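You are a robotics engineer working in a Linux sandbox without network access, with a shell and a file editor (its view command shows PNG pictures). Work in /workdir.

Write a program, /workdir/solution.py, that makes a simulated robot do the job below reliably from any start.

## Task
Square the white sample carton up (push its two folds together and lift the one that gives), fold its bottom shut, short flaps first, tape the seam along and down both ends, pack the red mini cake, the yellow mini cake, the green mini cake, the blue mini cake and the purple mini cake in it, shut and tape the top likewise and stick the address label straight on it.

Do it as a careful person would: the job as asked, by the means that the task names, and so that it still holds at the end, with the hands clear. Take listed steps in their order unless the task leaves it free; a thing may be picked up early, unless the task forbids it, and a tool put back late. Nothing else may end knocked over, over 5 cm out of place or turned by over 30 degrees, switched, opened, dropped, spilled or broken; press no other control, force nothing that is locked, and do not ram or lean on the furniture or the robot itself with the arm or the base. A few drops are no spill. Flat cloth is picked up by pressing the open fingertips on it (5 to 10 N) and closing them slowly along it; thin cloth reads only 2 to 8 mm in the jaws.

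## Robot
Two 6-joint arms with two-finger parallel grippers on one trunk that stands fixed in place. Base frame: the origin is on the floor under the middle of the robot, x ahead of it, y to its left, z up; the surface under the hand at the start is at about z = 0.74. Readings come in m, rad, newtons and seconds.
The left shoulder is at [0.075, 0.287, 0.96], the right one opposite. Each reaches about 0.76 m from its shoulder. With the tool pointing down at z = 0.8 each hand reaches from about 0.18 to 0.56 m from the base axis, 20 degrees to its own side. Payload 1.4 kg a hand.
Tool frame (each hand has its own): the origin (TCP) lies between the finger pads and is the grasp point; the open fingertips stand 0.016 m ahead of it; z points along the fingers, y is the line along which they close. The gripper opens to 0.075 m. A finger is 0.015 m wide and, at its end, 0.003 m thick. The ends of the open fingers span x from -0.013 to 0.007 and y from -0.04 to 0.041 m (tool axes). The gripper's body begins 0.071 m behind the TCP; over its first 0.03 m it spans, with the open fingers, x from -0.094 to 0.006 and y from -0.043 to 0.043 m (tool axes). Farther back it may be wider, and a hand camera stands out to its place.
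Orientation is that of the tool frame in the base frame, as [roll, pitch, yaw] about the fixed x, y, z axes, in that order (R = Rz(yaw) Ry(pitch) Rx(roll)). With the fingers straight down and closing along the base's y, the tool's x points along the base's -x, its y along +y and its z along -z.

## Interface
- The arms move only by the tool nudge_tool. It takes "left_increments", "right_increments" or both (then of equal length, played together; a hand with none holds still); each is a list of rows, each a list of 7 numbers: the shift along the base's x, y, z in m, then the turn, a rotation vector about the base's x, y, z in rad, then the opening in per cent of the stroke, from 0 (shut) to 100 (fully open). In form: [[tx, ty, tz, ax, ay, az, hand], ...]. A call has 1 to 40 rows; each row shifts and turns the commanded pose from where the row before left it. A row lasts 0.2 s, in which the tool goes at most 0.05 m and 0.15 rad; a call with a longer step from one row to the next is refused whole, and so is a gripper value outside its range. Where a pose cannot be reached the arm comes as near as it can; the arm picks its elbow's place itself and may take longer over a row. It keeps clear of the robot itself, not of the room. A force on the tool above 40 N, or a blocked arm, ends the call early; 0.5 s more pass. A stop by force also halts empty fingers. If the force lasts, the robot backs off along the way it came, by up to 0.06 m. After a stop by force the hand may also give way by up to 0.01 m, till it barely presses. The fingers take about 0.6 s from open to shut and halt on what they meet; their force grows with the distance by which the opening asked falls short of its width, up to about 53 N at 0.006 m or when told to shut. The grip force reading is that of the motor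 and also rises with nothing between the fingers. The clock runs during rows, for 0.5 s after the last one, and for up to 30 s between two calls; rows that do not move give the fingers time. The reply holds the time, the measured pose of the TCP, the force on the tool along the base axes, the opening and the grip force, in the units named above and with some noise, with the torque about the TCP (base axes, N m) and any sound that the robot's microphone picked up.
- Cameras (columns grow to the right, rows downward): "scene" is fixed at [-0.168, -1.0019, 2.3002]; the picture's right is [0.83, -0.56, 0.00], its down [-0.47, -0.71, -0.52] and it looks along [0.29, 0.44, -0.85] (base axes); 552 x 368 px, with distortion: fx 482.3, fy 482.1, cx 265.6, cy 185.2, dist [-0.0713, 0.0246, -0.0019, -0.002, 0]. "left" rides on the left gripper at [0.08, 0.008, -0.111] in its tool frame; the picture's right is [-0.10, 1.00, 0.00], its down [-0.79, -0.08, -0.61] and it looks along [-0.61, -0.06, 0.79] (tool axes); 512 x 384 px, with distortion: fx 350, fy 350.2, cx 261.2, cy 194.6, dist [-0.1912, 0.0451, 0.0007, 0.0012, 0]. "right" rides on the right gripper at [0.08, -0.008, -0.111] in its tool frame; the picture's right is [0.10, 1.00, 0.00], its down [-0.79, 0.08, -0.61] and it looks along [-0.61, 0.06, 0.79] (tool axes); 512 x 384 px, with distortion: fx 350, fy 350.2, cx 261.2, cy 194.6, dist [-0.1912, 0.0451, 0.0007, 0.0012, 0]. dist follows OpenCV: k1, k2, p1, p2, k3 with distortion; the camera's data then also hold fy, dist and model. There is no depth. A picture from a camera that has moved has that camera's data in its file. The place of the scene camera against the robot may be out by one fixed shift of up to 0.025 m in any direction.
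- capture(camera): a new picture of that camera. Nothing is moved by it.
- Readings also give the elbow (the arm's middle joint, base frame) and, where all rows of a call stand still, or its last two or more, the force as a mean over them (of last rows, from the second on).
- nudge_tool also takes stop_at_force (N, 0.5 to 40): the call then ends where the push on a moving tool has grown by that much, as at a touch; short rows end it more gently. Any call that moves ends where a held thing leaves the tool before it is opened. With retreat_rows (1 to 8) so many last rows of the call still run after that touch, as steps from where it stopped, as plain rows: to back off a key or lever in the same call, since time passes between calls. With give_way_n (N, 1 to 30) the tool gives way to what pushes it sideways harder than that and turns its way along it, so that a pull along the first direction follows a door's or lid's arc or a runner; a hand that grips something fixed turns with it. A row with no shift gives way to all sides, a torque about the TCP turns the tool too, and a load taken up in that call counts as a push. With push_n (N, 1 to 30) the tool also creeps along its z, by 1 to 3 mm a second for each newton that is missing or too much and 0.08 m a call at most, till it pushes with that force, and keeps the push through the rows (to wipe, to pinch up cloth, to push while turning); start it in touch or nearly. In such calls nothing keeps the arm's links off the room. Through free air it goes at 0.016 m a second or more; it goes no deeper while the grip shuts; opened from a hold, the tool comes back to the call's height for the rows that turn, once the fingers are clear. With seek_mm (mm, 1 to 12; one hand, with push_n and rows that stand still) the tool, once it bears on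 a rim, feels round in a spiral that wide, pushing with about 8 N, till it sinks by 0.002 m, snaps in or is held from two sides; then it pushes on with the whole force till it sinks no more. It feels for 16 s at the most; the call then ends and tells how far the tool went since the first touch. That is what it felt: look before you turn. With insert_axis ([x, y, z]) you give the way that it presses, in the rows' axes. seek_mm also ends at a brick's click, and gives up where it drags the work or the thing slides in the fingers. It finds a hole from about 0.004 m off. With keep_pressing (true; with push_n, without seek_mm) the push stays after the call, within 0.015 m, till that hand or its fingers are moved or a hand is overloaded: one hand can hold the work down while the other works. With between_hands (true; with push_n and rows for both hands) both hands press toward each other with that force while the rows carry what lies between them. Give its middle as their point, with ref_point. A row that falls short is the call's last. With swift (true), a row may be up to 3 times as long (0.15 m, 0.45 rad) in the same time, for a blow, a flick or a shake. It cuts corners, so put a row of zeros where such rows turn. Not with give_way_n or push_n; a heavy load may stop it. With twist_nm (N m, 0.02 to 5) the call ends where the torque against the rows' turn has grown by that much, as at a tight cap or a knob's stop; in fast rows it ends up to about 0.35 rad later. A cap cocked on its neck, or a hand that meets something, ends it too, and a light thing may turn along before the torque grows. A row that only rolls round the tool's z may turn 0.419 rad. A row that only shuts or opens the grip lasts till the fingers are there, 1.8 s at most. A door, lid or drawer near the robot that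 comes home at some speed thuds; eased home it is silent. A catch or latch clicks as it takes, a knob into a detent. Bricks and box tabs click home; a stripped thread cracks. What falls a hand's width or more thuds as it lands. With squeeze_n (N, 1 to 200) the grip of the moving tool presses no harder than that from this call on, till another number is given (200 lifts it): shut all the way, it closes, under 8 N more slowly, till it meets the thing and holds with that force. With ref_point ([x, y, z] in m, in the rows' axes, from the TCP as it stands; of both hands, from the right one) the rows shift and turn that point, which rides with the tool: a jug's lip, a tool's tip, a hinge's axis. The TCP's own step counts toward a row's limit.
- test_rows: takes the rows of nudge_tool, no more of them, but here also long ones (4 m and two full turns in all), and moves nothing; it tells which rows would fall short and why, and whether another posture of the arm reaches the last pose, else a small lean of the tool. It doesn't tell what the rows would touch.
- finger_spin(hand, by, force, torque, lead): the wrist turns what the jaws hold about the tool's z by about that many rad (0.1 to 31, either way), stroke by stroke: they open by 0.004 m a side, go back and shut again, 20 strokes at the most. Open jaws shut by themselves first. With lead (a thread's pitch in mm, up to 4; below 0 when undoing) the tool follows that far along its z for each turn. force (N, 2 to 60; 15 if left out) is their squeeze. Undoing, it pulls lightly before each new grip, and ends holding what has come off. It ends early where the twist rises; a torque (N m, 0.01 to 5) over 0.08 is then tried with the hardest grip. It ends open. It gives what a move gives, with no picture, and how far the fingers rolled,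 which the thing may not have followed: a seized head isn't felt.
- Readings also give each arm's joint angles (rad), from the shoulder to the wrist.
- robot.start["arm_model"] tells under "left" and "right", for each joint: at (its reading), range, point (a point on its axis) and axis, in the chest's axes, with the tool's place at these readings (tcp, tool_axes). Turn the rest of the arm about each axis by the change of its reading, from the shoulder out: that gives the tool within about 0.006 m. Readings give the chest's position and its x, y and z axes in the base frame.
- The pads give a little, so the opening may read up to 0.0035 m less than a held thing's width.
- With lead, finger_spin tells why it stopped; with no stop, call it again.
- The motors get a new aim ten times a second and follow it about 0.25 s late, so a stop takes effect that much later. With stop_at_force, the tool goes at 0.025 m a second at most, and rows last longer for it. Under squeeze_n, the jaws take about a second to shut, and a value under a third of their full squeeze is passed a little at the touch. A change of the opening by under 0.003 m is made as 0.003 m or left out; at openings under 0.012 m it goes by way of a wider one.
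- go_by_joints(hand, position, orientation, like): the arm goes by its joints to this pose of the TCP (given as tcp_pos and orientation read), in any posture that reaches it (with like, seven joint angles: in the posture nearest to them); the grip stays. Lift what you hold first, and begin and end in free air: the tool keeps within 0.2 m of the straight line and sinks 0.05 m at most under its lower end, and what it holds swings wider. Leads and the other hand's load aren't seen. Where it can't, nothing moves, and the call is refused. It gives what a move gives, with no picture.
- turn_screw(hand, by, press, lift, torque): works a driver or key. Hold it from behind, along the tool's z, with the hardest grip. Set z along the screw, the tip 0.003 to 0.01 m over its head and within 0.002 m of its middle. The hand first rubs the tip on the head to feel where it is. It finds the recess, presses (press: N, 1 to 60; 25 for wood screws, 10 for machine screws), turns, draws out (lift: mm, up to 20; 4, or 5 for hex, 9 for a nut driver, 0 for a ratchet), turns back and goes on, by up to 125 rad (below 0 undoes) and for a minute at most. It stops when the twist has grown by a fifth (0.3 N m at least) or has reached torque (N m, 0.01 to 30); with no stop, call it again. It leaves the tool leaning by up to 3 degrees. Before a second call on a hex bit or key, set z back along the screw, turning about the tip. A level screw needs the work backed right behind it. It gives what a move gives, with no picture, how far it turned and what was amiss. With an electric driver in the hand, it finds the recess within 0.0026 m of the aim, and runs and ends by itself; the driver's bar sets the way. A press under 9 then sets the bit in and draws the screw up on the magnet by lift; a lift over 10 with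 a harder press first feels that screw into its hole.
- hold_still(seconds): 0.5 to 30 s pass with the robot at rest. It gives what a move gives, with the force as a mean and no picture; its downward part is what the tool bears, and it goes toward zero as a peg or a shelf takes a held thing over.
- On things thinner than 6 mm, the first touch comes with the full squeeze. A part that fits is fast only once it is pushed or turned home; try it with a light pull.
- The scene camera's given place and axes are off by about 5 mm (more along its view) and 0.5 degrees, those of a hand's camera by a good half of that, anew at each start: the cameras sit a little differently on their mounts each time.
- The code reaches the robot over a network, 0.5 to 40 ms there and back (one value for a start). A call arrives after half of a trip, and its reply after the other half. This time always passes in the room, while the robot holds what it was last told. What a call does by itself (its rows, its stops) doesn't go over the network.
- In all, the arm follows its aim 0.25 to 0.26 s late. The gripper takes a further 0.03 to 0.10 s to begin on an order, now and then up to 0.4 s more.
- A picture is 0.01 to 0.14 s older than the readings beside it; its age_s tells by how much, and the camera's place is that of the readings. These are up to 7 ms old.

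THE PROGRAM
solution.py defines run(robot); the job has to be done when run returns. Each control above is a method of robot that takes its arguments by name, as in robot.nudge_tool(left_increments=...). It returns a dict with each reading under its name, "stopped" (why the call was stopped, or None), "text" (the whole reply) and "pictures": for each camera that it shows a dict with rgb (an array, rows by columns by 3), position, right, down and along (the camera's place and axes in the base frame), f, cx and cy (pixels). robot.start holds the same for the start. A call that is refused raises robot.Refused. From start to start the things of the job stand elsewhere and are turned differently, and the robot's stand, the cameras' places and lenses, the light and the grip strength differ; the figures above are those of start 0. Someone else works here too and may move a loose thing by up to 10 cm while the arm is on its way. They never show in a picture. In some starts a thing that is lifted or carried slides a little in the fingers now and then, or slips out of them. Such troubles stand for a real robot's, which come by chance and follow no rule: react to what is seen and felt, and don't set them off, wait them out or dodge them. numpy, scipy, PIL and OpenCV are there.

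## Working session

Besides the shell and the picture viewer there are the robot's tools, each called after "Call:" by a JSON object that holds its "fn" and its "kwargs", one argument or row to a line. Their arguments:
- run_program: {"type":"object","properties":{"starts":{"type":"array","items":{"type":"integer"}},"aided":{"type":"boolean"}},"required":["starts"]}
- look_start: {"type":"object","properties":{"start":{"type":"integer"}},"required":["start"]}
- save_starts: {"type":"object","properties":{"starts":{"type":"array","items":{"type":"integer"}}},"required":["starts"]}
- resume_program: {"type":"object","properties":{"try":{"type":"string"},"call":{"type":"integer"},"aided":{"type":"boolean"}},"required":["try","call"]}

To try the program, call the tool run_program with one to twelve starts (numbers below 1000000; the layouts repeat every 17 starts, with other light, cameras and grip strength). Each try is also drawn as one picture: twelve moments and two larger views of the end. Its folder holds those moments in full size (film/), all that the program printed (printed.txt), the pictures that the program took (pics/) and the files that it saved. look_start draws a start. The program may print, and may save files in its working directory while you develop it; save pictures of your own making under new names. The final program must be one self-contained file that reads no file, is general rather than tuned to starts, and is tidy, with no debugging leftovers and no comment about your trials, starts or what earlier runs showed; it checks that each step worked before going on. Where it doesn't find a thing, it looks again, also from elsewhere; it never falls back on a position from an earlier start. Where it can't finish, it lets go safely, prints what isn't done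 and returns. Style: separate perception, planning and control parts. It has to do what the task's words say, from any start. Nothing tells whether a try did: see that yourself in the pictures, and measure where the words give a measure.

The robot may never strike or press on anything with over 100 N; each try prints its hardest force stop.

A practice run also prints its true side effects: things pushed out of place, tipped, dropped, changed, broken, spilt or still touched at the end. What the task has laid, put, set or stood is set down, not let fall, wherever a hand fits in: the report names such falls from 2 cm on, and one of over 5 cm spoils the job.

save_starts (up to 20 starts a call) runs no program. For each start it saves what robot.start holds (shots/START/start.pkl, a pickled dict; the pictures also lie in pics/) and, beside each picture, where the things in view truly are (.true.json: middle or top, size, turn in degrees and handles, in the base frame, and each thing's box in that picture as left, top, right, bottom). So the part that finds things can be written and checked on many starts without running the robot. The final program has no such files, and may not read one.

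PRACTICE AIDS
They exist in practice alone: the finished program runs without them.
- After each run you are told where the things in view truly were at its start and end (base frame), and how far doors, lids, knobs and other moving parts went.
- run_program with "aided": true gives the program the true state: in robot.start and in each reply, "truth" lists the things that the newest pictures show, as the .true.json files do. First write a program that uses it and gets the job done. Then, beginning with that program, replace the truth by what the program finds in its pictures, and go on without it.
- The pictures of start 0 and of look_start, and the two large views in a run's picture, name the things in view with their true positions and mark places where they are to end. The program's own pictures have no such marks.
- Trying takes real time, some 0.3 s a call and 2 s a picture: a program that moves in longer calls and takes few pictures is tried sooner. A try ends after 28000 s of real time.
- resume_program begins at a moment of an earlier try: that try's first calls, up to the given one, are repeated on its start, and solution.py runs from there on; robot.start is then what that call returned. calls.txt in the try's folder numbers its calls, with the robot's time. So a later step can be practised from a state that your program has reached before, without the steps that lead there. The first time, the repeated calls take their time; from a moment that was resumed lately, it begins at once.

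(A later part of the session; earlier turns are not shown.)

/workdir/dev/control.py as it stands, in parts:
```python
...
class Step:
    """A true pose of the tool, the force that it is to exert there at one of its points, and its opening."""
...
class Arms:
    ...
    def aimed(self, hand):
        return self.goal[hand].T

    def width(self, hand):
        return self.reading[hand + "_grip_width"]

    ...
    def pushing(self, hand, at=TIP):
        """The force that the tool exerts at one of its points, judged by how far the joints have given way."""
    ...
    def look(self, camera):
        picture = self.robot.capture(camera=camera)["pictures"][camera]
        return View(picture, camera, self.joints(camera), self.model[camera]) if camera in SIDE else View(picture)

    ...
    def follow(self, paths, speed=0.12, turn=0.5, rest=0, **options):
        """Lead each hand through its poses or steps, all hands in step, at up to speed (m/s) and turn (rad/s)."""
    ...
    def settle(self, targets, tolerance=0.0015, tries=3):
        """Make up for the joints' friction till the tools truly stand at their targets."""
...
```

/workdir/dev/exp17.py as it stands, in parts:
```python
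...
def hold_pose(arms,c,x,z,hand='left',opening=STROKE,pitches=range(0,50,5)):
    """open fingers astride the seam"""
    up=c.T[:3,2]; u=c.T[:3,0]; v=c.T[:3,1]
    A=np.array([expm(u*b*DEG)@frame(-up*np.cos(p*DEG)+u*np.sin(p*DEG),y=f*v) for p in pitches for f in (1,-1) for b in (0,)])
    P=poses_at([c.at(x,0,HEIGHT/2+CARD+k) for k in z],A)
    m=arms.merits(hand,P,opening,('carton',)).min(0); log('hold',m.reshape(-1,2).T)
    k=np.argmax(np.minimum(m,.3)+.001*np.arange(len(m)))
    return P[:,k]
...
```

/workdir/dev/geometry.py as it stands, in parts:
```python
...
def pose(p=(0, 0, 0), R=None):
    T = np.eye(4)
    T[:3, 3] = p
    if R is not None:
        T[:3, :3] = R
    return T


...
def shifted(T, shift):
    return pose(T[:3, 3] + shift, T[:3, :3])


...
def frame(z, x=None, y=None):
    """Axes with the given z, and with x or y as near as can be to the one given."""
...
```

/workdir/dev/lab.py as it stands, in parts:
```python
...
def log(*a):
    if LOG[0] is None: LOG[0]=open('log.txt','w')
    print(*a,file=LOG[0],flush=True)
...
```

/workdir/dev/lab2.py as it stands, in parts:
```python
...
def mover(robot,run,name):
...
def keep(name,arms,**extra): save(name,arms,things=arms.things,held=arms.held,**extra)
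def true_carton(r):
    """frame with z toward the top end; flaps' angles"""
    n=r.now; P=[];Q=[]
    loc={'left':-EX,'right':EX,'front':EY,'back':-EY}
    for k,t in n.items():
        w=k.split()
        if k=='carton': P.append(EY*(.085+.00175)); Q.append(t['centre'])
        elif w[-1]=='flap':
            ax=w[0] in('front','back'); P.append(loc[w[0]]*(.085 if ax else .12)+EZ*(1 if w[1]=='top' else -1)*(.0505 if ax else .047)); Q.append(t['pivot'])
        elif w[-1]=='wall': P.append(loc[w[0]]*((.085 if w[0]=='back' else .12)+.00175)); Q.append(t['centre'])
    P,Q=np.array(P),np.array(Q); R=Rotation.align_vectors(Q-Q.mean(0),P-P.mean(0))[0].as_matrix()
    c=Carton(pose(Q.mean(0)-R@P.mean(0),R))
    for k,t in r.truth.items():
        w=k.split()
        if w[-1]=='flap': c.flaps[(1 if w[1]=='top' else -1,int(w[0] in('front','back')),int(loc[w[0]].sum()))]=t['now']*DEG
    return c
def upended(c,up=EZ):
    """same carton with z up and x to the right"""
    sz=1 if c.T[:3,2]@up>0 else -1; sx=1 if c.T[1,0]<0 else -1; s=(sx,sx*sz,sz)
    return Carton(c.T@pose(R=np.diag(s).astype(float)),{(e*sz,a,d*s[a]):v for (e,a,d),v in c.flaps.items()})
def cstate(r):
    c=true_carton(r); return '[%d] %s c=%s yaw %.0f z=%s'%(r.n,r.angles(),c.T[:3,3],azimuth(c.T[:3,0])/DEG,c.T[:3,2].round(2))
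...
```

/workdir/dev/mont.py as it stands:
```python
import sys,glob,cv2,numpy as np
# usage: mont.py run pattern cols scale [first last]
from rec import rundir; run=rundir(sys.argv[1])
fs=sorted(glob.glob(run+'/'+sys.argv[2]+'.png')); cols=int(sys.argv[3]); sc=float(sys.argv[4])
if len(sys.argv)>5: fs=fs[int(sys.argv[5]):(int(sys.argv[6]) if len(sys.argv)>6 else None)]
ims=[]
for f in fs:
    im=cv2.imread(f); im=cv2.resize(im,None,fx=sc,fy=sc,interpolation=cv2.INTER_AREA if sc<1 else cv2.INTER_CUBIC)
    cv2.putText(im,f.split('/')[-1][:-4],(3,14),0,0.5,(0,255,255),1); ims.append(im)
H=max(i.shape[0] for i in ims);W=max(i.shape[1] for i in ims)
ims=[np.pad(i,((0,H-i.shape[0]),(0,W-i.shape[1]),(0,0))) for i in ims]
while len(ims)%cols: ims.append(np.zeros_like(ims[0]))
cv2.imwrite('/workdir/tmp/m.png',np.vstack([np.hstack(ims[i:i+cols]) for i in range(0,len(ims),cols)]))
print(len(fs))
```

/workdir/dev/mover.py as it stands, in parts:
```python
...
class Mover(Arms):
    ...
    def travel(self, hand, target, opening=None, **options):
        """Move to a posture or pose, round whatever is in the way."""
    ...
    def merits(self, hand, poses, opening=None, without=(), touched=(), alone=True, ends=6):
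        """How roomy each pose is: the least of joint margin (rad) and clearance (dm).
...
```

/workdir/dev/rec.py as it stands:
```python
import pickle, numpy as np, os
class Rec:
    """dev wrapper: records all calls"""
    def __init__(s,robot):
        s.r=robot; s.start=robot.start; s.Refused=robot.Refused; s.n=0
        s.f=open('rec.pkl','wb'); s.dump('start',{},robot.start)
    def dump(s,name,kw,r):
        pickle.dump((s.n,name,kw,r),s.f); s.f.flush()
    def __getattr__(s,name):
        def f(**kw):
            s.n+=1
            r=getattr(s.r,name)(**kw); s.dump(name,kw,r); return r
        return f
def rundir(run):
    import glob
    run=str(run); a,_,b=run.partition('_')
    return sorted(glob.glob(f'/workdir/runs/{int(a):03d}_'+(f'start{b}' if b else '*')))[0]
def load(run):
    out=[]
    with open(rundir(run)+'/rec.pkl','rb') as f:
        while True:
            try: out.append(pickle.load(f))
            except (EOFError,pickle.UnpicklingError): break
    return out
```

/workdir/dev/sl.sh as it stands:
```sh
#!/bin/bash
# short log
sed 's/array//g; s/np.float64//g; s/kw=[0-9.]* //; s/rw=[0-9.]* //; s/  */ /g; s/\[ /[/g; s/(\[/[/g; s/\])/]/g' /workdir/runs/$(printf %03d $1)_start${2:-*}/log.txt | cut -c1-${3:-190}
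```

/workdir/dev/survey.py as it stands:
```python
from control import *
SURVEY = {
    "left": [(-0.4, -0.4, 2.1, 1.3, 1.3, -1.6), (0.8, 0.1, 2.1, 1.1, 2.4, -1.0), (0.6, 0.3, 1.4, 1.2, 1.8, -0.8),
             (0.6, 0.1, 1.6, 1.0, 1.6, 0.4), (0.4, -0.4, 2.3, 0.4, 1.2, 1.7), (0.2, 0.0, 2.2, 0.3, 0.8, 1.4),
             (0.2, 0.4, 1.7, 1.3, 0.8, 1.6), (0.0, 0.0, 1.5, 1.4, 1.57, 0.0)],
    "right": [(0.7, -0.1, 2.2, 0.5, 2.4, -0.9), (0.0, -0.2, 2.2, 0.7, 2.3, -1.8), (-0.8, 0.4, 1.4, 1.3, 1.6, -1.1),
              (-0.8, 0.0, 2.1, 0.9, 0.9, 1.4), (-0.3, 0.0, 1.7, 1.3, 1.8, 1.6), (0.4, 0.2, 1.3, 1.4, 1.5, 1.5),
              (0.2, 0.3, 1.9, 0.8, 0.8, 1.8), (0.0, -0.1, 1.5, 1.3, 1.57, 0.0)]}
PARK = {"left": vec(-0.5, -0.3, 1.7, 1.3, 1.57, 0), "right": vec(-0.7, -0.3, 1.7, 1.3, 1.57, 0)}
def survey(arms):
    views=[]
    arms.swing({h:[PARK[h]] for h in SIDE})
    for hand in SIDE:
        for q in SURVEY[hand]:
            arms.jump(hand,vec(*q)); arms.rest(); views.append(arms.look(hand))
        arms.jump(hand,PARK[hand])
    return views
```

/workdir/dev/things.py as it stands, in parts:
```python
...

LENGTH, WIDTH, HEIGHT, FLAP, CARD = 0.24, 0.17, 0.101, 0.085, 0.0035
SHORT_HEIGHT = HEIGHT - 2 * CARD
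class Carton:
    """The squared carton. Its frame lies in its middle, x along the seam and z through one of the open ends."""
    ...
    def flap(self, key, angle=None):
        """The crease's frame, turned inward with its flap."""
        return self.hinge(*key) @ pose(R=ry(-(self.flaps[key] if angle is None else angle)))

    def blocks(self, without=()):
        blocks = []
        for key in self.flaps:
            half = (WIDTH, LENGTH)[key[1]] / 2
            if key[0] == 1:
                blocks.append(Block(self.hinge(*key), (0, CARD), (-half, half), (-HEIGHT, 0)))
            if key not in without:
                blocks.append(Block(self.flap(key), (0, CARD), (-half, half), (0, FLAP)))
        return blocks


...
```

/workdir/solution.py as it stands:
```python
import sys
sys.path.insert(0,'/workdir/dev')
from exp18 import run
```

Call:
{"fn": "resume_program", "kwargs": {
  "try": "032_start3",
  "call": 202,
  "aided": true
}}

```text
start 3: the program ran to its end; ended at 265 s after 38 calls; force stops 0; side effects: none; picture: runs/034_start3/film.png
truly, at the start (base frame, m): white sample carton middle [0.372, -0.214, 0.742], turned -88.0 degrees; mini cake middle [0.294, 0.19, 0.76], turned 18.0 degrees; white sample carton inside top [0.327, -0.216, 0.828], turned -88.0 degrees; mini cake middle [0.327, 0.031, 0.76], turned -106.0 degrees; mini cake middle [0.42, -0.016, 0.76], turned -171.0 degrees; mini cake middle [0.541, -0.087, 0.76], turned 9.0 degrees; mini cake middle [0.376, 0.221, 0.76], turned -108.0 degrees; address label middle [0.537, 0.071, 0.815], turned -88.0 degrees; white sample carton left bottom flap middle [0.28, -0.183, 0.749], turned to 0.0 degrees (shut 90.0, open 0.0); white sample carton left wall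 middle [0.37, -0.179, 0.749], turned to 2.0 degrees (shut 90.0, open 0.0); white sample carton front bottom flap middle [0.278, -0.218, 0.742], turned to 0.0 degrees (shut 90.0, open 0.0); white sample carton left top flap middle [0.46, -0.175, 0.749], turned to 0.0 degrees (shut 90.0, open 0.0); white sample carton front top flap middle [0.465, -0.21, 0.742], turned to 0.0 degrees (shut 90.0, open 0.0); white sample carton back bottom flap middle [0.285, -0.388, 0.752], turned to 0.0 degrees (shut 90.0, open 0.0); white sample carton back wall middle [0.379, -0.384, 0.752], turned to 178.0 degrees (shut 90.0, open 0.0); white sample carton right bottom flap middle [0.29, -0.423, 0.745], turned to -0.0 degrees (shut 90.0, open 0.0)
truly, at the end (base frame, m): white sample carton middle [0.418, -0.246, 0.876], turned -14.0 degrees; mini cake middle [0.294, 0.19, 0.76], turned 18.0 degrees; white sample carton inside top [0.439, -0.162, 0.921], turned -14.0 degrees; mini cake middle [0.327, 0.031, 0.76], turned -106.0 degrees; mini cake middle [0.376, 0.221, 0.76], turned -108.0 degrees; white sample carton front bottom flap middle [0.418, -0.246, 0.97], turned to 0.3 degrees (shut 90.0, open 0.0); white sample carton back bottom flap middle [0.459, -0.109, 0.957], turned to 45.6 degrees (shut 90.0, open 0.0); white sample carton left bottom flap middle [0.365, -0.145, 0.922], turned to 91.5 degrees (shut 90.0, open 0.0); white sample carton right bottom flap middle [0.519, -0.18, 0.922], turned to 91.5 degrees (shut 90.0, open 0.0); white sample carton left wall middle [0.324, -0.133, 0.876], turned to 87.7 degrees (shut 90.0, open 0.0); white sample carton back wall middle [0.466, -0.079, 0.876], turned to 92.3 degrees (shut 90.0, open 0.0); white sample carton right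 wall middle [0.561, -0.192, 0.876], turned to 87.7 degrees (shut 90.0, open 0.0); white sample carton front top flap middle [0.419, -0.245, 0.783], turned to 1.4 degrees (shut 90.0, open 0.0); white sample carton left top flap middle [0.325, -0.134, 0.787], turned to 1.2 degrees (shut 90.0, open 0.0); white sample carton right top flap middle [0.56, -0.192, 0.787], turned to 0.0 degrees (shut 90.0, open 0.0)
truly, parts that move: white sample carton left bottom flap turns from 90 (shut) to 0 (open) degrees: 0 at the start, 0 to 160.4 on the way, 91.5 at the end; white sample carton left wall turns from 90 (shut) to 0 (open) degrees: 2 at the start, 2 to 92.1 on the way, 87.7 at the end; white sample carton front bottom flap turns from 90 (shut) to 0 (open) degrees: 0 at the start, -4.6 to 11.6 on the way, 0.3 at the end; white sample carton left top flap turns from 90 (shut) to 0 (open) degrees: 0 at the start, 0 to 1.2 on the way, 1.2 at the end; white sample carton front top flap turns from 90 (shut) to 0 (open) degrees: 0 at the start, -1.1 to 2.1 on the way, 1.4 at the end; white sample carton back bottom flap turns from 90 (shut) to 0 (open) degrees: 0 at the start, -1.4 to 88.6 on the way, 45.6 at the end; white sample carton back wall turns from 90 (shut) to 0 (open) degrees: 178 at the start, 87.9 to 178 on the way, 92.3 at the end; white sample carton right bottom flap turns from 90 (shut) to 0 (open) degrees: -0 at the start, -0 to 165.6 on the way, 91.5 at the end
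ck over 214
ck long 240
```

```bash
cd /workdir/dev && ./sl.sh 34 3 230; python mont.py 34_3 'pics/*scene' 3 1
```

```text
[203] kbf=-1.4 fbf=-4.6 ftf=0.2 lbf=79.0 ltf=1.2 lw=88.6 rbf=70.2 c=[0.383 -0.242 0.876] yaw -81 z=[-0. 0. -1.]
fold 0.04109439862062864 [[(-45, 50, 0), (-45, 50, 0), (-45, 60, 0), (-15, 60, 25), (0, 60, 25)], [(60, 70, 0), (60, 80, 0), (60, 80, 0), (0, 80, -50), (-45, 80, -100)]] [[0.338, 0.288, 0.216, 0.129, 0.041], [0.328, 0.338, 0.337, 
90 [205] kbf=-1.4 fbf=-4.6 ftf=0.2 lbf=88.3 ltf=1.2 lw=88.6 rbf=84.1 c=[0.383 -0.242 0.876] yaw -81 z=[-0. 0. -1.] [(86, 52, 2), (84, 58, -3)] [[-2.5, -0.8, 1.6], [-1.5, 0. , 0.3]]
120 [206] kbf=-1.4 fbf=-4.6 ftf=0.2 lbf=114.5 ltf=1.2 lw=88.6 rbf=111.8 c=[0.383 -0.243 0.876] yaw -81 z=[-0. 0. -1.] [(111, 56, -3), (111, 56, -3)] [[-2.9, -0.2, 1.2], [-2.7, 0.3, 0.6]]
135 [207] kbf=-1.4 fbf=-4.6 ftf=0.2 lbf=129.3 ltf=1.2 lw=88.6 rbf=132.6 c=[0.383 -0.243 0.876] yaw -81 z=[-0. 0. -1.] [(123, 52, -1), (131, 55, 0)] [[-3.3, -0.3, 1.3], [-0.8, -0.2, -1.3]]
150 [208] kbf=-1.4 fbf=-4.6 ftf=0.2 lbf=145.1 ltf=1.2 lw=88.6 rbf=139.9 c=[0.383 -0.243 0.876] yaw -81 z=[-0. 0. -1.] [(140, 50, -3), (139, 48, 1)] [[-3.6, 0.1, 0.7], [-2.3, -0.2, -0.4]]
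160 [209] kbf=-1.4 fbf=-4.6 ftf=1.1 lbf=156.4 ltf=1.2 lw=88.5 rbf=153.5 c=[0.382 -0.243 0.876] yaw -81 z=[-0. 0. -1.] [(150, 48, -1), (152, 49, 0)] [[-3.9, 0.1, 0.9], [-2.5, -0.3, -0.5]]
170 [210] kbf=-1.4 fbf=-4.6 ftf=1.2 lbf=160.4 ltf=1.2 lw=88.7 rbf=163.5 c=[0.381 -0.242 0.877] yaw -81 z=[-0. -0. -1.] [(157, 49, -1), (160, 49, -1)] [[-4.3, 0.1, 1.2], [-3.2, -0.2, 0.3]]
170 [211] kbf=-1.4 fbf=-4.6 ftf=1.2 lbf=160.4 ltf=1.2 lw=88.7 rbf=165.6 c=[0.381 -0.242 0.877] yaw -81 z=[-0. -0. -1.] [(156, 48, -1), (162, 50, -1)] [[-4.8, 0.1, 1.7], [-3.4, -0.2, 0.3]]
top [212] kbf=-1.4 fbf=-4.6 ftf=1.2 lbf=160.4 ltf=1.2 lw=88.7 rbf=165.6 c=[0.381 -0.242 0.877] yaw -81 z=[-0. -0. -1.] [[-0.8, 4.4, -2.5], [0.3, -3.3, -0.9]]
back [214] kbf=-1.4 fbf=-4.6 ftf=1.1 lbf=91.6 ltf=1.2 lw=88.7 rbf=91.9 c=[0.381 -0.242 0.876] yaw -81 z=[-0. 0. -1.] [[-0.7, 1.2, 1.4], [-0.7, 0.3, 4.3]]
ck over 214
fold -0.016146743787799636 [[(-90, 20, -100), (-90, 20, -100), (-90, 30, -100), (-75, 40, -75), (-60, 50, -75), (-30, 50, -50)], [(15, 20, 50), (15, 30, 50), (15, 40, 50), (15, 50, 50), (15, 60, 50), (15, 60, 50)]] [[0.131, 0.092,
near [219] kbf=-1.4 ktf=0.5 fbf=-4.6 ftf=1.1 lbf=91.6 ltf=1.2 lw=88.7 rbf=91.9 c=[0.381 -0.242 0.876] yaw -81 z=[-0. 0. -1.] [[0.1, -1.1, 0.9], [6.3, 1.9, -3.2]]
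10 [220] kbf=8.1 ktf=0.5 fbf=9.6 ftf=1.1 lbf=91.6 ltf=1.2 lw=87.7 rbf=91.8 c=[0.379 -0.24 0.876] yaw -79 z=[-0. 0. -1.] [(4, 51, 4), (3, 56, 3)] [[-3.7, -1.7, 0.3], [-7.5, -0.5, -1.6]]
25 [221] kbf=12.9 ktf=2.7 fbf=11.3 ftf=0.7 lbf=91.6 ltf=1.2 lw=87.7 rbf=91.8 c=[0.385 -0.24 0.876] yaw -79 z=[-0. 0. -1.] [(4, 53, 2), (8, 32, 3)] [[-5.5, -2. , 0.2], [-6.8, -0.3, 1. ]]
40 [222] kbf=25.4 ktf=4.7 fbf=11.6 ftf=-0.3 lbf=91.6 ltf=1.2 lw=87.7 rbf=91.8 c=[0.391 -0.238 0.876] yaw -79 z=[-0. 0. -1.] [(11, 50, 1), (23, 24, 1)] [[-7.7, -2. , 1.4], [-7. , -0.2, 3. ]]
40 [223] kbf=25.4 fbf=11.6 ftf=-0.3 lbf=91.6 ltf=1.2 lw=87.7 rbf=91.8 c=[0.391 -0.238 0.876] yaw -79 z=[-0. 0. -1.] [[-6.4, -3.3, -3.9], [7.9, 1.5, -1.3]]
55 [224] kbf=27.3 fbf=9.2 ftf=-1.1 lbf=91.6 ltf=1.2 lw=87.7 rbf=91.8 c=[0.393 -0.238 0.876] yaw -79 z=[-0. 0. -1.] [(11, 50, 2), (41, 11, 0)] [[-7.2, -0.7, 2.2], [-6.3, -0.4, 3. ]]
75 [225] kbf=76.0 fbf=-1.6 ftf=-0.2 lbf=91.6 ltf=1.2 lw=87.7 rbf=91.8 c=[0.414 -0.192 0.876] yaw -46 z=[-0. -0. -1.] [(97, 92, 8), (81, 50, 6)] [[-2.9, 0.9, -0.1], [-1.6, -0.5, 2.3]]
90 [226] kbf=63.9 fbf=-1.5 ftf=-0.2 lbf=91.6 ltf=1.2 lw=87.7 rbf=91.8 c=[0.432 -0.186 0.876] yaw -37 z=[-0. -0. -1.] [(90, 58, 10), (85, 66, 4)] [[-3.3, -1.6, -0.3], [-0.4, -0.3, 0.6]]
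90 [227] kbf=64.1 fbf=-1.6 ftf=0.1 lbf=91.6 ltf=1.2 lw=87.7 rbf=91.8 c=[0.432 -0.187 0.876] yaw -36 z=[-0. -0. -1.] [(90, 60, 7), (87, 60, 3)] [[-3.5, -2. , -0.5], [0. , -0.2, -0.2]]
top [228] kbf=64.1 fbf=-1.6 ftf=0.1 lbf=91.6 ltf=1.2 lw=87.7 rbf=91.8 c=[0.432 -0.187 0.876] yaw -36 z=[-0. -0. -1.] [[0.9, -3. , -3.5], [-0.2, 0.1, 0.5]]
back [230] kbf=39.1 fbf=-1.2 ftf=0.1 lbf=91.6 ltf=1.2 lw=87.7 rbf=91.8 c=[0.433 -0.187 0.876] yaw -36 z=[-0. -0. -1.] [[-0. , 0.1, -0.2], [1. , 0.5, -0.7]]
70 [231] kbf=64.2 fbf=-1.2 ftf=0.3 lbf=91.5 ltf=1.2 lw=92.1 rbf=91.7 c=[0.42 -0.173 0.876] yaw -32 z=[-0. -0. -1.] [(87, 62, 6), (76, 47, 5)] [[-1.5, 0.4, -0.1], [0. , -0. , 0.1]]
90 [232] kbf=52.6 fbf=-1.2 ftf=0.3 lbf=91.5 ltf=1.2 lw=92.1 rbf=91.7 c=[0.42 -0.172 0.876] yaw -32 z=[-0. -0. -1.] [(81, 57, 4), (87, 58, 3)] [[-2.4, -1. , 0.1], [0. , -0.1, -0. ]]
100 [233] kbf=48.7 fbf=-2.2 ftf=2.1 lbf=91.5 ltf=1.2 lw=92.1 rbf=91.7 c=[0.418 -0.174 0.876] yaw -32 z=[-0. -0. -1.] [(81, 56, 3), (89, 60, 2)] [[-6.5, -2. , -0.8], [-4.7, -0.9, 3. ]]
110 [234] kbf=42.8 fbf=-2.7 ftf=1.5 lbf=91.5 ltf=1.2 lw=92.1 rbf=91.7 c=[0.419 -0.173 0.876] yaw -32 z=[0. -0. -1.] [(82, 52, 10), (90, 62, 1)] [[-14.1, -2. , -1.7], [-12.6, -2. , 3. ]]
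120 [235] kbf=88.6 fbf=-1.1 lbf=108.1 ltf=1.2 lw=89.6 rbf=91.6 c=[0.44 -0.13 0.876] yaw -8 z=[-0. -0. -1.] [(167, 74, 43), (-164, 70, -5)] [[-4.2, -0.4, 0.7], [-0.7, -0.3, 0.3]]
120 [236] kbf=80.4 fbf=-1.1 ftf=1.7 lbf=100.6 ltf=1.2 lw=90.0 rbf=91.6 c=[0.426 -0.15 0.876] yaw -10 z=[-0. -0. -1.] [(145, 69, 23), (128, 58, 1)] [[0. , -0.1, 1.2], [0. , 0.3, -1.9]]
top [237] kbf=80.4 fbf=-1.1 ftf=1.7 lbf=100.6 ltf=1.2 lw=90.0 rbf=91.6 c=[0.426 -0.15 0.876] yaw -10 z=[-0. -0. -1.] [[-1.6, -0.4, 0.5], [-0.5, -0.4, 2.9]]
back [239] kbf=45.6 fbf=0.3 ftf=1.4 lbf=91.5 ltf=1.2 lw=87.7 rbf=91.5 c=[0.442 -0.163 0.876] yaw -15 z=[-0. -0. -1.] [[-0.1, 0. , -0.1], [1. , 0.6, -0.8]]
ck long 240
9
```

```bash
cd /workdir
cd dev; python - <<'EOF'
from lab import *
al=load('34_3')
for t in al[-1][3].get('truth',[]) or al[-2][3]['truth']:
    print({k:v for k,v in t.items() if k not in('box',)})
EOF
```

```text
{'name': 'white sample carton', 'centre': [0.418, -0.246, 0.876], 'size': [0.24, 0.101, 0.004], 'yaw': -14.0, 'tilt': 90, 'foot_top_z': [0.826, 0.927]}
{'name': 'mini cake', 'centre': [0.294, 0.19, 0.76], 'size': [0.055, 0.055, 0.04], 'yaw': 18.0, 'tilt': 0, 'foot_top_z': [0.74, 0.78]}
{'name': 'white sample carton inside', 'top': [0.439, -0.162, 0.921], 'size': [0.228, 0.158], 'yaw': -14.0}
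{'name': 'mini cake', 'centre': [0.327, 0.031, 0.76], 'size': [0.055, 0.055, 0.04], 'yaw': -106.0, 'tilt': 0, 'foot_top_z': [0.74, 0.78]}
{'name': 'mini cake', 'centre': [0.376, 0.221, 0.76], 'size': [0.055, 0.055, 0.04], 'yaw': -108.0, 'tilt': 0, 'foot_top_z': [0.74, 0.78]}
{'name': 'white sample carton front bottom flap', 'centre': [0.418, -0.246, 0.97], 'handles': [[0.381, -0.236, 1.005]], 'moves': 'turns', 'axis': [-0.97, 0.24, 0.0], 'pivot': [0.418, -0.246, 0.927], 'now': 0.3, 'shut_open': [90.0, 0.0]}
{'name': 'white sample carton back bottom flap', 'centre': [0.459, -0.109, 0.957], 'handles': [[0.491, -0.142, 0.982]], 'moves': 'turns', 'axis': [0.97, -0.24, 0.0], 'pivot': [0.466, -0.079, 0.927], 'now': 45.6, 'shut_open': [90.0, 0.0]}
{'name': 'white sample carton left bottom flap', 'centre': [0.365, -0.145, 0.922], 'handles': [[0.406, -0.129, 0.921]], 'moves': 'turns', 'axis': [0.28, 0.96, 0.0], 'pivot': [0.324, -0.133, 0.923], 'now': 91.5, 'shut_open': [90.0, 0.0]}
{'name': 'white sample carton right bottom flap', 'centre': [0.519, -0.18, 0.922], 'handles': [[0.478, -0.196, 0.921]], 'moves': 'turns', 'axis': [-0.28, -0.96, 0.0], 'pivot': [0.56, -0.192, 0.923], 'now': 91.5, 'shut_open': [90.0, 0.0]}
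{'name': 'white sample carton left wall', 'centre': [0.324, -0.133, 0.876], 'moves': 'turns', 'axis': [0.0, 0.0, 1.0], 'pivot': [0.349, -0.052, 0.876], 'now': 87.7, 'shut_open': [90.0, 0.0]}
{'name': 'white sample carton back wall', 'centre': [0.466, -0.079, 0.876], 'moves': 'turns', 'axis': [0.0, 0.0, 1.0], 'pivot': [0.582, -0.109, 0.876], 'now': 92.3, 'shut_open': [90.0, 0.0]}
{'name': 'white sample carton right wall', 'centre': [0.561, -0.192, 0.876], 'moves': 'turns', 'axis': [0.0, 0.0, 1.0], 'pivot': [0.535, -0.273, 0.876], 'now': 87.7, 'shut_open': [90.0, 0.0]}
{'name': 'white sample carton front top flap', 'centre': [0.419, -0.245, 0.783], 'handles': [[0.419, -0.244, 0.748]], 'moves': 'turns', 'axis': [0.97, -0.24, 0.0], 'pivot': [0.418, -0.246, 0.826], 'now': 1.4, 'shut_open': [90.0, 0.0]}
{'name': 'white sample carton left top flap', 'centre': [0.325, -0.134, 0.787], 'handles': [[0.325, -0.134, 0.752]], 'moves': 'turns', 'axis': [-0.28, -0.96, 0.0], 'pivot': [0.324, -0.133, 0.83], 'now': 1.2, 'shut_open': [90.0, 0.0]}
{'name': 'white sample carton right top flap', 'centre': [0.56, -0.192, 0.787], 'handles': [[0.56, -0.192, 0.752]], 'moves': 'turns', 'axis': [0.28, 0.96, 0.0], 'pivot': [0.56, -0.192, 0.83], 'now': 0.0, 'shut_open': [90.0, 0.0]}
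```

```bash
cd /workdir/dev && python - <<'EOF'
s=open('things.py').read()
s=s.replace("0.24, 0.17, 0.101, 0.085, 0.0035","0.2435, 0.1735, 0.101, 0.086, 0.0035").replace("(0, CARD)","(-CARD / 2, CARD / 2)")
open('things.py','w').write(s)
s=open('lab2.py').read()
s=s.replace("(.085 if ax else .12)+EZ","(.08675 if ax else .12175)+EZ")
open('lab2.py','w').write(s)
EOF
cat > exp19.py <<'EOF'
from exp18 import *
def roll_plan(arms,c,hand,key,angles):
    end=SIDE[hand]*key[2]
    manners=[(p,rho,f) for p in range(-10,55,5) for rho in (.035,.045,.055,.065) for f in (1,-1)]
    G=np.array([pose((0,end*(LENGTH/2-.02),rho),frame(vec(0,-end*np.cos(p*DEG),-np.sin(p*DEG)),y=f*EX)) for p,rho,f in manners])
    M=[]
    for a in angles:
        b=Carton(c.T,{**c.flaps,key:a*DEG})
        M.append(arms.merits(hand,b.flap(key)@G,.004,('carton',),b.blocks((key,)),alone=False,ends=2))
    M.append(arms.merits(hand,c.flap(key)@G@pose((0,0,-.06)),.04,('carton',),c.blocks((key,)),alone=False))
    k=np.argmax(np.min(M,0)+.001*np.sum(M,0)); log('roll',manners[k],np.array(M)[:,k])
    return lambda a: c.flap(key,a*DEG)@G[k]
def run(robot):
    r,arms,_=mover(robot,'34_3','over'); arms.look('scene')
    def see(tag,look=True):
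        if look: arms.look('scene')
        log(tag,cstate(r),[arms.pushing(h).round(1) for h in SIDE],arms.width('left'))
        arms.things['carton']=upended(true_carton(r)); return arms.things['carton']
    c=see('start')
    arms.follow({h:[shifted(arms.aimed(h),.03*EZ+.02*SIDE[h]*EY)] for h in SIDE})
    arms.travel('right',PARK['right'],.05)
    for side in (-1,1):
        key=(1,1,side); a0=c.flaps[key]/DEG; P=roll_plan(arms,c,'left',key,(a0,25,50,75))
        arms.travel('left',P(a0)@pose((0,0,-.06)),.04); arms.go('left',P(a0),speed=.06); arms.settle({'left':P(a0)}); see('at')
        arms.go('left',Step(P(a0),opening=.015),Step(P(a0),opening=0),rest=3); see('shut',0)
        for a,b in ((a0,25),(25,50),(50,70),(70,80),(80,42)):
            arms.go('left',*[Step(P(x),-2*EZ) for x in np.linspace(a,b,4)[1:]]); see(b,b==80)
        arms.go('left',Step(P(42),opening=.02),P(42)@pose((0,0,-.06))); c=see('free')
    keep('long',arms)
    P=hold_pose(arms,c,-.06,(.08,0),pitches=range(20,70,5))
    arms.travel('left',P[0],STROKE); arms.go('left',Step(P[1],-9*EZ),speed=.04); see('held')
    keep('hold',arms)
EOF
time python dry.py exp19 34_3 214; cut -c1-400 ../tmp/dry/log.txt | grep -A1 '^roll\|^hold'; sed -i 's/from exp[0-9]* /from exp19 /' ../solution.py
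```

```text
ck long 244
ck hold 247
dry ok, 37 s
roll (25, 0.065, -1) [0.796 0.825 0.404 0.179 0.895]
at [222] kbf=-1.4 kw=91.3 fbf=-4.6 ftf=1.1 lbf=91.6 ltf=1.2 lw=88.7 rbf=91.9 rw=88.7 c=[ 0.381 -0.242  0.876] yaw -81 z=[-0.  0. -1.] [array([-1.3,  4.6,  2.2]), array([-1.4,  1.3,  5.4])] 0.0
--
roll (25, 0.065, 1) [0.586 0.801 0.472 0.179 0.662]
at [235] kbf=-1.4 kw=91.3 fbf=-4.6 ftf=1.1 lbf=91.6 ltf=1.2 lw=88.7 rbf=91.9 rw=88.7 c=[ 0.381 -0.242  0.876] yaw -81 z=[-0.  0. -1.] [array([-0.9,  2.4,  1.2]), array([-1.4,  1.3,  5.4])] 0.0
--
hold [[-0.795 -0.623 -0.514 -0.413  0.022  0.247  0.384  0.492  0.584  0.665]
 [-0.6   -0.603 -0.611 -0.623 -0.639 -0.661 -0.689 -0.722 -0.761 -0.805]]
real	0m0.842s
user	0m0.907s
sys	0m0.107s
```

Call:
{"fn": "resume_program", "kwargs": {
  "try": "034_start3",
  "call": 214,
  "aided": true
}}

```text
start 3: the program ran to its end; ended at 274 s after 34 calls; force stops 0; side effects: so carton back is still touched; so carton back bottom is still touched; picture: runs/035_start3/film.png
truly, at the start (base frame, m): white sample carton middle [0.372, -0.214, 0.742], turned -88.0 degrees; mini cake middle [0.294, 0.19, 0.76], turned 18.0 degrees; white sample carton inside top [0.327, -0.216, 0.828], turned -88.0 degrees; mini cake middle [0.327, 0.031, 0.76], turned -106.0 degrees; mini cake middle [0.42, -0.016, 0.76], turned -171.0 degrees; mini cake middle [0.541, -0.087, 0.76], turned 9.0 degrees; mini cake middle [0.376, 0.221, 0.76], turned -108.0 degrees; address label middle [0.537, 0.071, 0.815], turned -88.0 degrees; white sample carton left bottom flap middle [0.28, -0.183, 0.749], turned to 0.0 degrees (shut 90.0, open 0.0); white sample carton left wall middle [0.37, -0.179, 0.749], turned to 2.0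 degrees (shut 90.0, open 0.0); white sample carton front bottom flap middle [0.278, -0.218, 0.742], turned to 0.0 degrees (shut 90.0, open 0.0); white sample carton left top flap middle [0.46, -0.175, 0.749], turned to 0.0 degrees (shut 90.0, open 0.0); white sample carton front top flap middle [0.465, -0.21, 0.742], turned to 0.0 degrees (shut 90.0, open 0.0); white sample carton back bottom flap middle [0.285, -0.388, 0.752], turned to 0.0 degrees (shut 90.0, open 0.0); white sample carton back wall middle [0.379, -0.384, 0.752], turned to 178.0 degrees (shut 90.0, open 0.0); white sample carton right bottom flap middle [0.29, -0.423, 0.745], turned to -0.0 degrees (shut 90.0, open 0.0)
truly, at the end (base frame, m): white sample carton middle [0.272, -0.262, 0.876], turned -78.0 degrees; mini cake middle [0.294, 0.19, 0.76], turned 18.0 degrees; white sample carton inside top [0.357, -0.245, 0.921], turned -78.0 degrees; mini cake middle [0.376, 0.221, 0.76], turned -108.0 degrees; white sample carton left bottom flap middle [0.34, -0.171, 0.922], turned to 91.5 degrees (shut 90.0, open 0.0); white sample carton back bottom flap middle [0.417, -0.239, 0.961], turned to 38.1 degrees (shut 90.0, open 0.0); white sample carton left wall middle [0.333, -0.128, 0.876], turned to 87.7 degrees (shut 90.0, open 0.0); white sample carton back wall middle [0.443, -0.233, 0.876], turned to 92.3 degrees (shut 90.0, open 0.0); white sample carton front bottom flap middle [0.296, -0.257, 0.962], turned to 35.1 degrees (shut 90.0, open 0.0); white sample carton right bottom flap middle [0.375, -0.324, 0.922], turned to 91.6 degrees (shut 90.0, open 0.0); white sample carton right wall middle [0.382, -0.367, 0.876], turned to 87.7 degrees (shut 90.0, open 0.0); white sample carton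 front top flap middle [0.273, -0.262, 0.783], turned to 1.8 degrees (shut 90.0, open 0.0); white sample carton right top flap middle [0.382, -0.367, 0.787], turned to 0.0 degrees (shut 90.0, open 0.0); label feeder middle [0.563, 0.072, 0.777], turned -88.0 degrees; red tape gun middle [0.459, -0.624, 0.769], turned 12.0 degrees
truly, parts that move: white sample carton left bottom flap turns from 90 (shut) to 0 (open) degrees: 0 at the start, 0 to 160.4 on the way, 91.5 at the end; white sample carton left wall turns from 90 (shut) to 0 (open) degrees: 2 at the start, 2 to 89 on the way, 87.7 at the end; white sample carton front bottom flap turns from 90 (shut) to 0 (open) degrees: 0 at the start, -4.6 to 70.9 on the way, 35.1 at the end; white sample carton left top flap turns from 90 (shut) to 0 (open) degrees: 0 at the start, 0 to 1.2 on the way, 1.2 at the end; white sample carton front top flap turns from 90 (shut) to 0 (open) degrees: 0 at the start, -0.1 to 1.8 on the way, 1.8 at the end; white sample carton back bottom flap turns from 90 (shut) to 0 (open) degrees: 0 at the start, -5.8 to 78.2 on the way, 38.1 at the end; white sample carton back wall turns from 90 (shut) to 0 (open) degrees: 178 at the start, 91 to 178 on the way, 92.3 at the end; white sample carton right bottom flap turns from 90 (shut) to 0 (open) degrees: -0 at the start, -0 to 165.6 on the way, 91.6 at the end
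ck long 245
ck hold 248
```

```bash
cd /workdir/dev && ./sl.sh 35 3 230; python mont.py 35_3 'pics/*scene' 3 1
```

```text
start [216] kbf=-1.4 fbf=-4.6 ftf=1.1 lbf=91.6 ltf=1.2 lw=88.7 rbf=91.9 c=[0.381 -0.242 0.876] yaw -81 z=[-0. 0. -1.] [[-0.7, 1.2, 1.4], [-0.7, 0.3, 4.3]] 0.0
roll (25, 0.065, -1) [0.796 0.825 0.404 0.179 0.895]
at [222] kbf=-1.4 ktf=0.5 fbf=-4.6 ftf=1.1 lbf=91.6 ltf=1.2 lw=88.7 rbf=91.9 c=[0.381 -0.242 0.876] yaw -81 z=[0. 0. -1.] [[1.1, -3.2, -1.2], [-0.5, 0.5, 2.3]] 0.0403
shut [223] kbf=-1.4 ktf=0.5 fbf=-4.1 ftf=1.1 lbf=91.6 ltf=1.2 lw=88.5 rbf=91.8 c=[0.385 -0.242 0.876] yaw -81 z=[0. 0. -1.] [[0.2, -0.7, -0.4], [-0.5, 0.5, 2.3]] 0.0024
25 [224] kbf=-1.4 ktf=0.5 fbf=22.4 ftf=1.1 lbf=91.6 ltf=1.2 lw=89.0 rbf=91.8 c=[0.384 -0.242 0.877] yaw -82 z=[0. -0. -1.] [[-0.7, 0.4, -1.7], [-0.5, 0.5, 2.3]] 0.0024
50 [225] kbf=-1.4 ktf=0.4 fbf=47.6 ftf=1.1 lbf=91.6 ltf=1.2 lw=88.5 rbf=91.8 c=[0.386 -0.243 0.877] yaw -81 z=[0. -0. -1.] [[-0.7, 0.8, -1.4], [-0.5, 0.5, 2.3]] 0.0028
70 [226] kbf=-1.5 ktf=-0.2 fbf=67.5 ftf=1.1 lbf=91.6 ltf=1.2 lw=88.6 rbf=91.8 c=[0.386 -0.244 0.877] yaw -80 z=[-0. -0. -1.] [[-0.9, 1.2, -1.1], [-0.5, 0.5, 2.3]] 0.0028
80 [228] kbf=-5.8 fbf=70.9 ftf=1.1 lbf=91.6 ltf=1.2 lw=88.5 rbf=91.7 c=[0.392 -0.244 0.887] yaw -80 z=[-0.06 -0.05 -1. ] [[-1.5, -1. , -3.1], [-0.5, 0.5, 2.3]] 0.0028
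42 [229] kbf=-1.4 fbf=43.1 ftf=1.5 lbf=91.6 ltf=1.2 lw=87.7 rbf=91.7 c=[0.382 -0.246 0.877] yaw -82 z=[0. -0. -1.] [[0.2, -0.7, -2.7], [-0.5, 0.5, 2.3]] 0.0024
free [231] kbf=-1.4 fbf=35.3 ftf=1.4 lbf=91.5 ltf=1.2 lw=87.7 rbf=91.7 c=[0.382 -0.243 0.876] yaw -83 z=[-0. 0. -1.] [[-0.2, 1. , 0.3], [-0.5, 0.5, 2.3]] 0.0196
roll (20, 0.065, 1) [0.615 0.819 0.339 0.17 0.699]
at [236] kbf=-1.4 fbf=35.3 ftf=1.4 lbf=91.5 ltf=1.2 lw=87.7 rbf=91.7 c=[0.382 -0.243 0.876] yaw -83 z=[-0. 0. -1.] [[0.6, -2. , -0.9], [-0.5, 0.5, 2.3]] 0.0395
shut [237] kbf=-1.4 fbf=35.2 ftf=1.4 lbf=91.5 ltf=1.2 lw=87.7 rbf=91.7 c=[0.385 -0.242 0.876] yaw -84 z=[-0. 0. -1.] [[-0.1, 0.1, -0.1], [-0.5, 0.5, 2.3]] 0.0028
25 [238] kbf=22.8 fbf=35.2 ftf=1.4 lbf=91.5 ltf=1.2 lw=87.7 rbf=91.7 c=[0.385 -0.241 0.877] yaw -84 z=[0. -0. -1.] [[1.4, -1.8, -2.6], [-0.5, 0.5, 2.3]] 0.0028
50 [239] kbf=47.4 fbf=35.2 ftf=0.9 lbf=91.5 ltf=1.2 lw=87.9 rbf=91.7 c=[0.385 -0.241 0.876] yaw -84 z=[-0. 0. -1.] [[2.2, -2.5, -2.3], [-0.5, 0.5, 2.3]] 0.0028
70 [240] kbf=67.8 fbf=35.2 ftf=-0.1 lbf=91.5 ltf=1.2 lw=87.9 rbf=91.7 c=[0.387 -0.242 0.877] yaw -84 z=[0. 0. -1.] [[-0.8, 1.6, -1.2], [-0.5, 0.5, 2.3]] 0.0028
80 [242] kbf=78.2 fbf=35.2 ftf=-0.1 lbf=91.5 ltf=1.2 lw=87.8 rbf=91.7 c=[0.387 -0.242 0.876] yaw -84 z=[0. 0. -1.] [[-2.3, 3.1, -1.3], [-0.5, 0.5, 2.3]] 0.0028
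42 [243] kbf=43.1 fbf=35.1 ftf=0.2 lbf=91.5 ltf=1.2 lw=87.7 rbf=91.7 c=[0.388 -0.244 0.876] yaw -84 z=[-0. 0. -1.] [[-1.6, 2.1, -1.6], [-0.5, 0.5, 2.3]] 0.0028
free [245] kbf=38.1 fbf=35.1 ftf=0.2 lbf=91.5 ltf=1.2 lw=87.8 rbf=91.7 c=[0.387 -0.243 0.876] yaw -83 z=[-0. 0. -1.] [[-3.4, 4.7, 1.6], [-0.5, 0.5, 2.3]] 0.0196
ck long 245
hold [[-0.845 -0.674 -0.547 -0.447 -0.349 0.183 0.335 0.45 0.546 0.629]
 [-0.54 -0.543 -0.551 -0.563 -0.581 -0.605 -0.635 -0.671 -0.714 -0.764]]
held [248] kbf=38.1 fbf=35.1 ftf=1.8 lbf=91.5 ltf=1.2 lw=87.7 rbf=91.6 c=[0.357 -0.247 0.876] yaw -79 z=[-0. 0. -1.] [[-0.9, -1.1, -8.5], [-0.5, 0.5, 2.3]] 0.0749
ck hold 248
10
```

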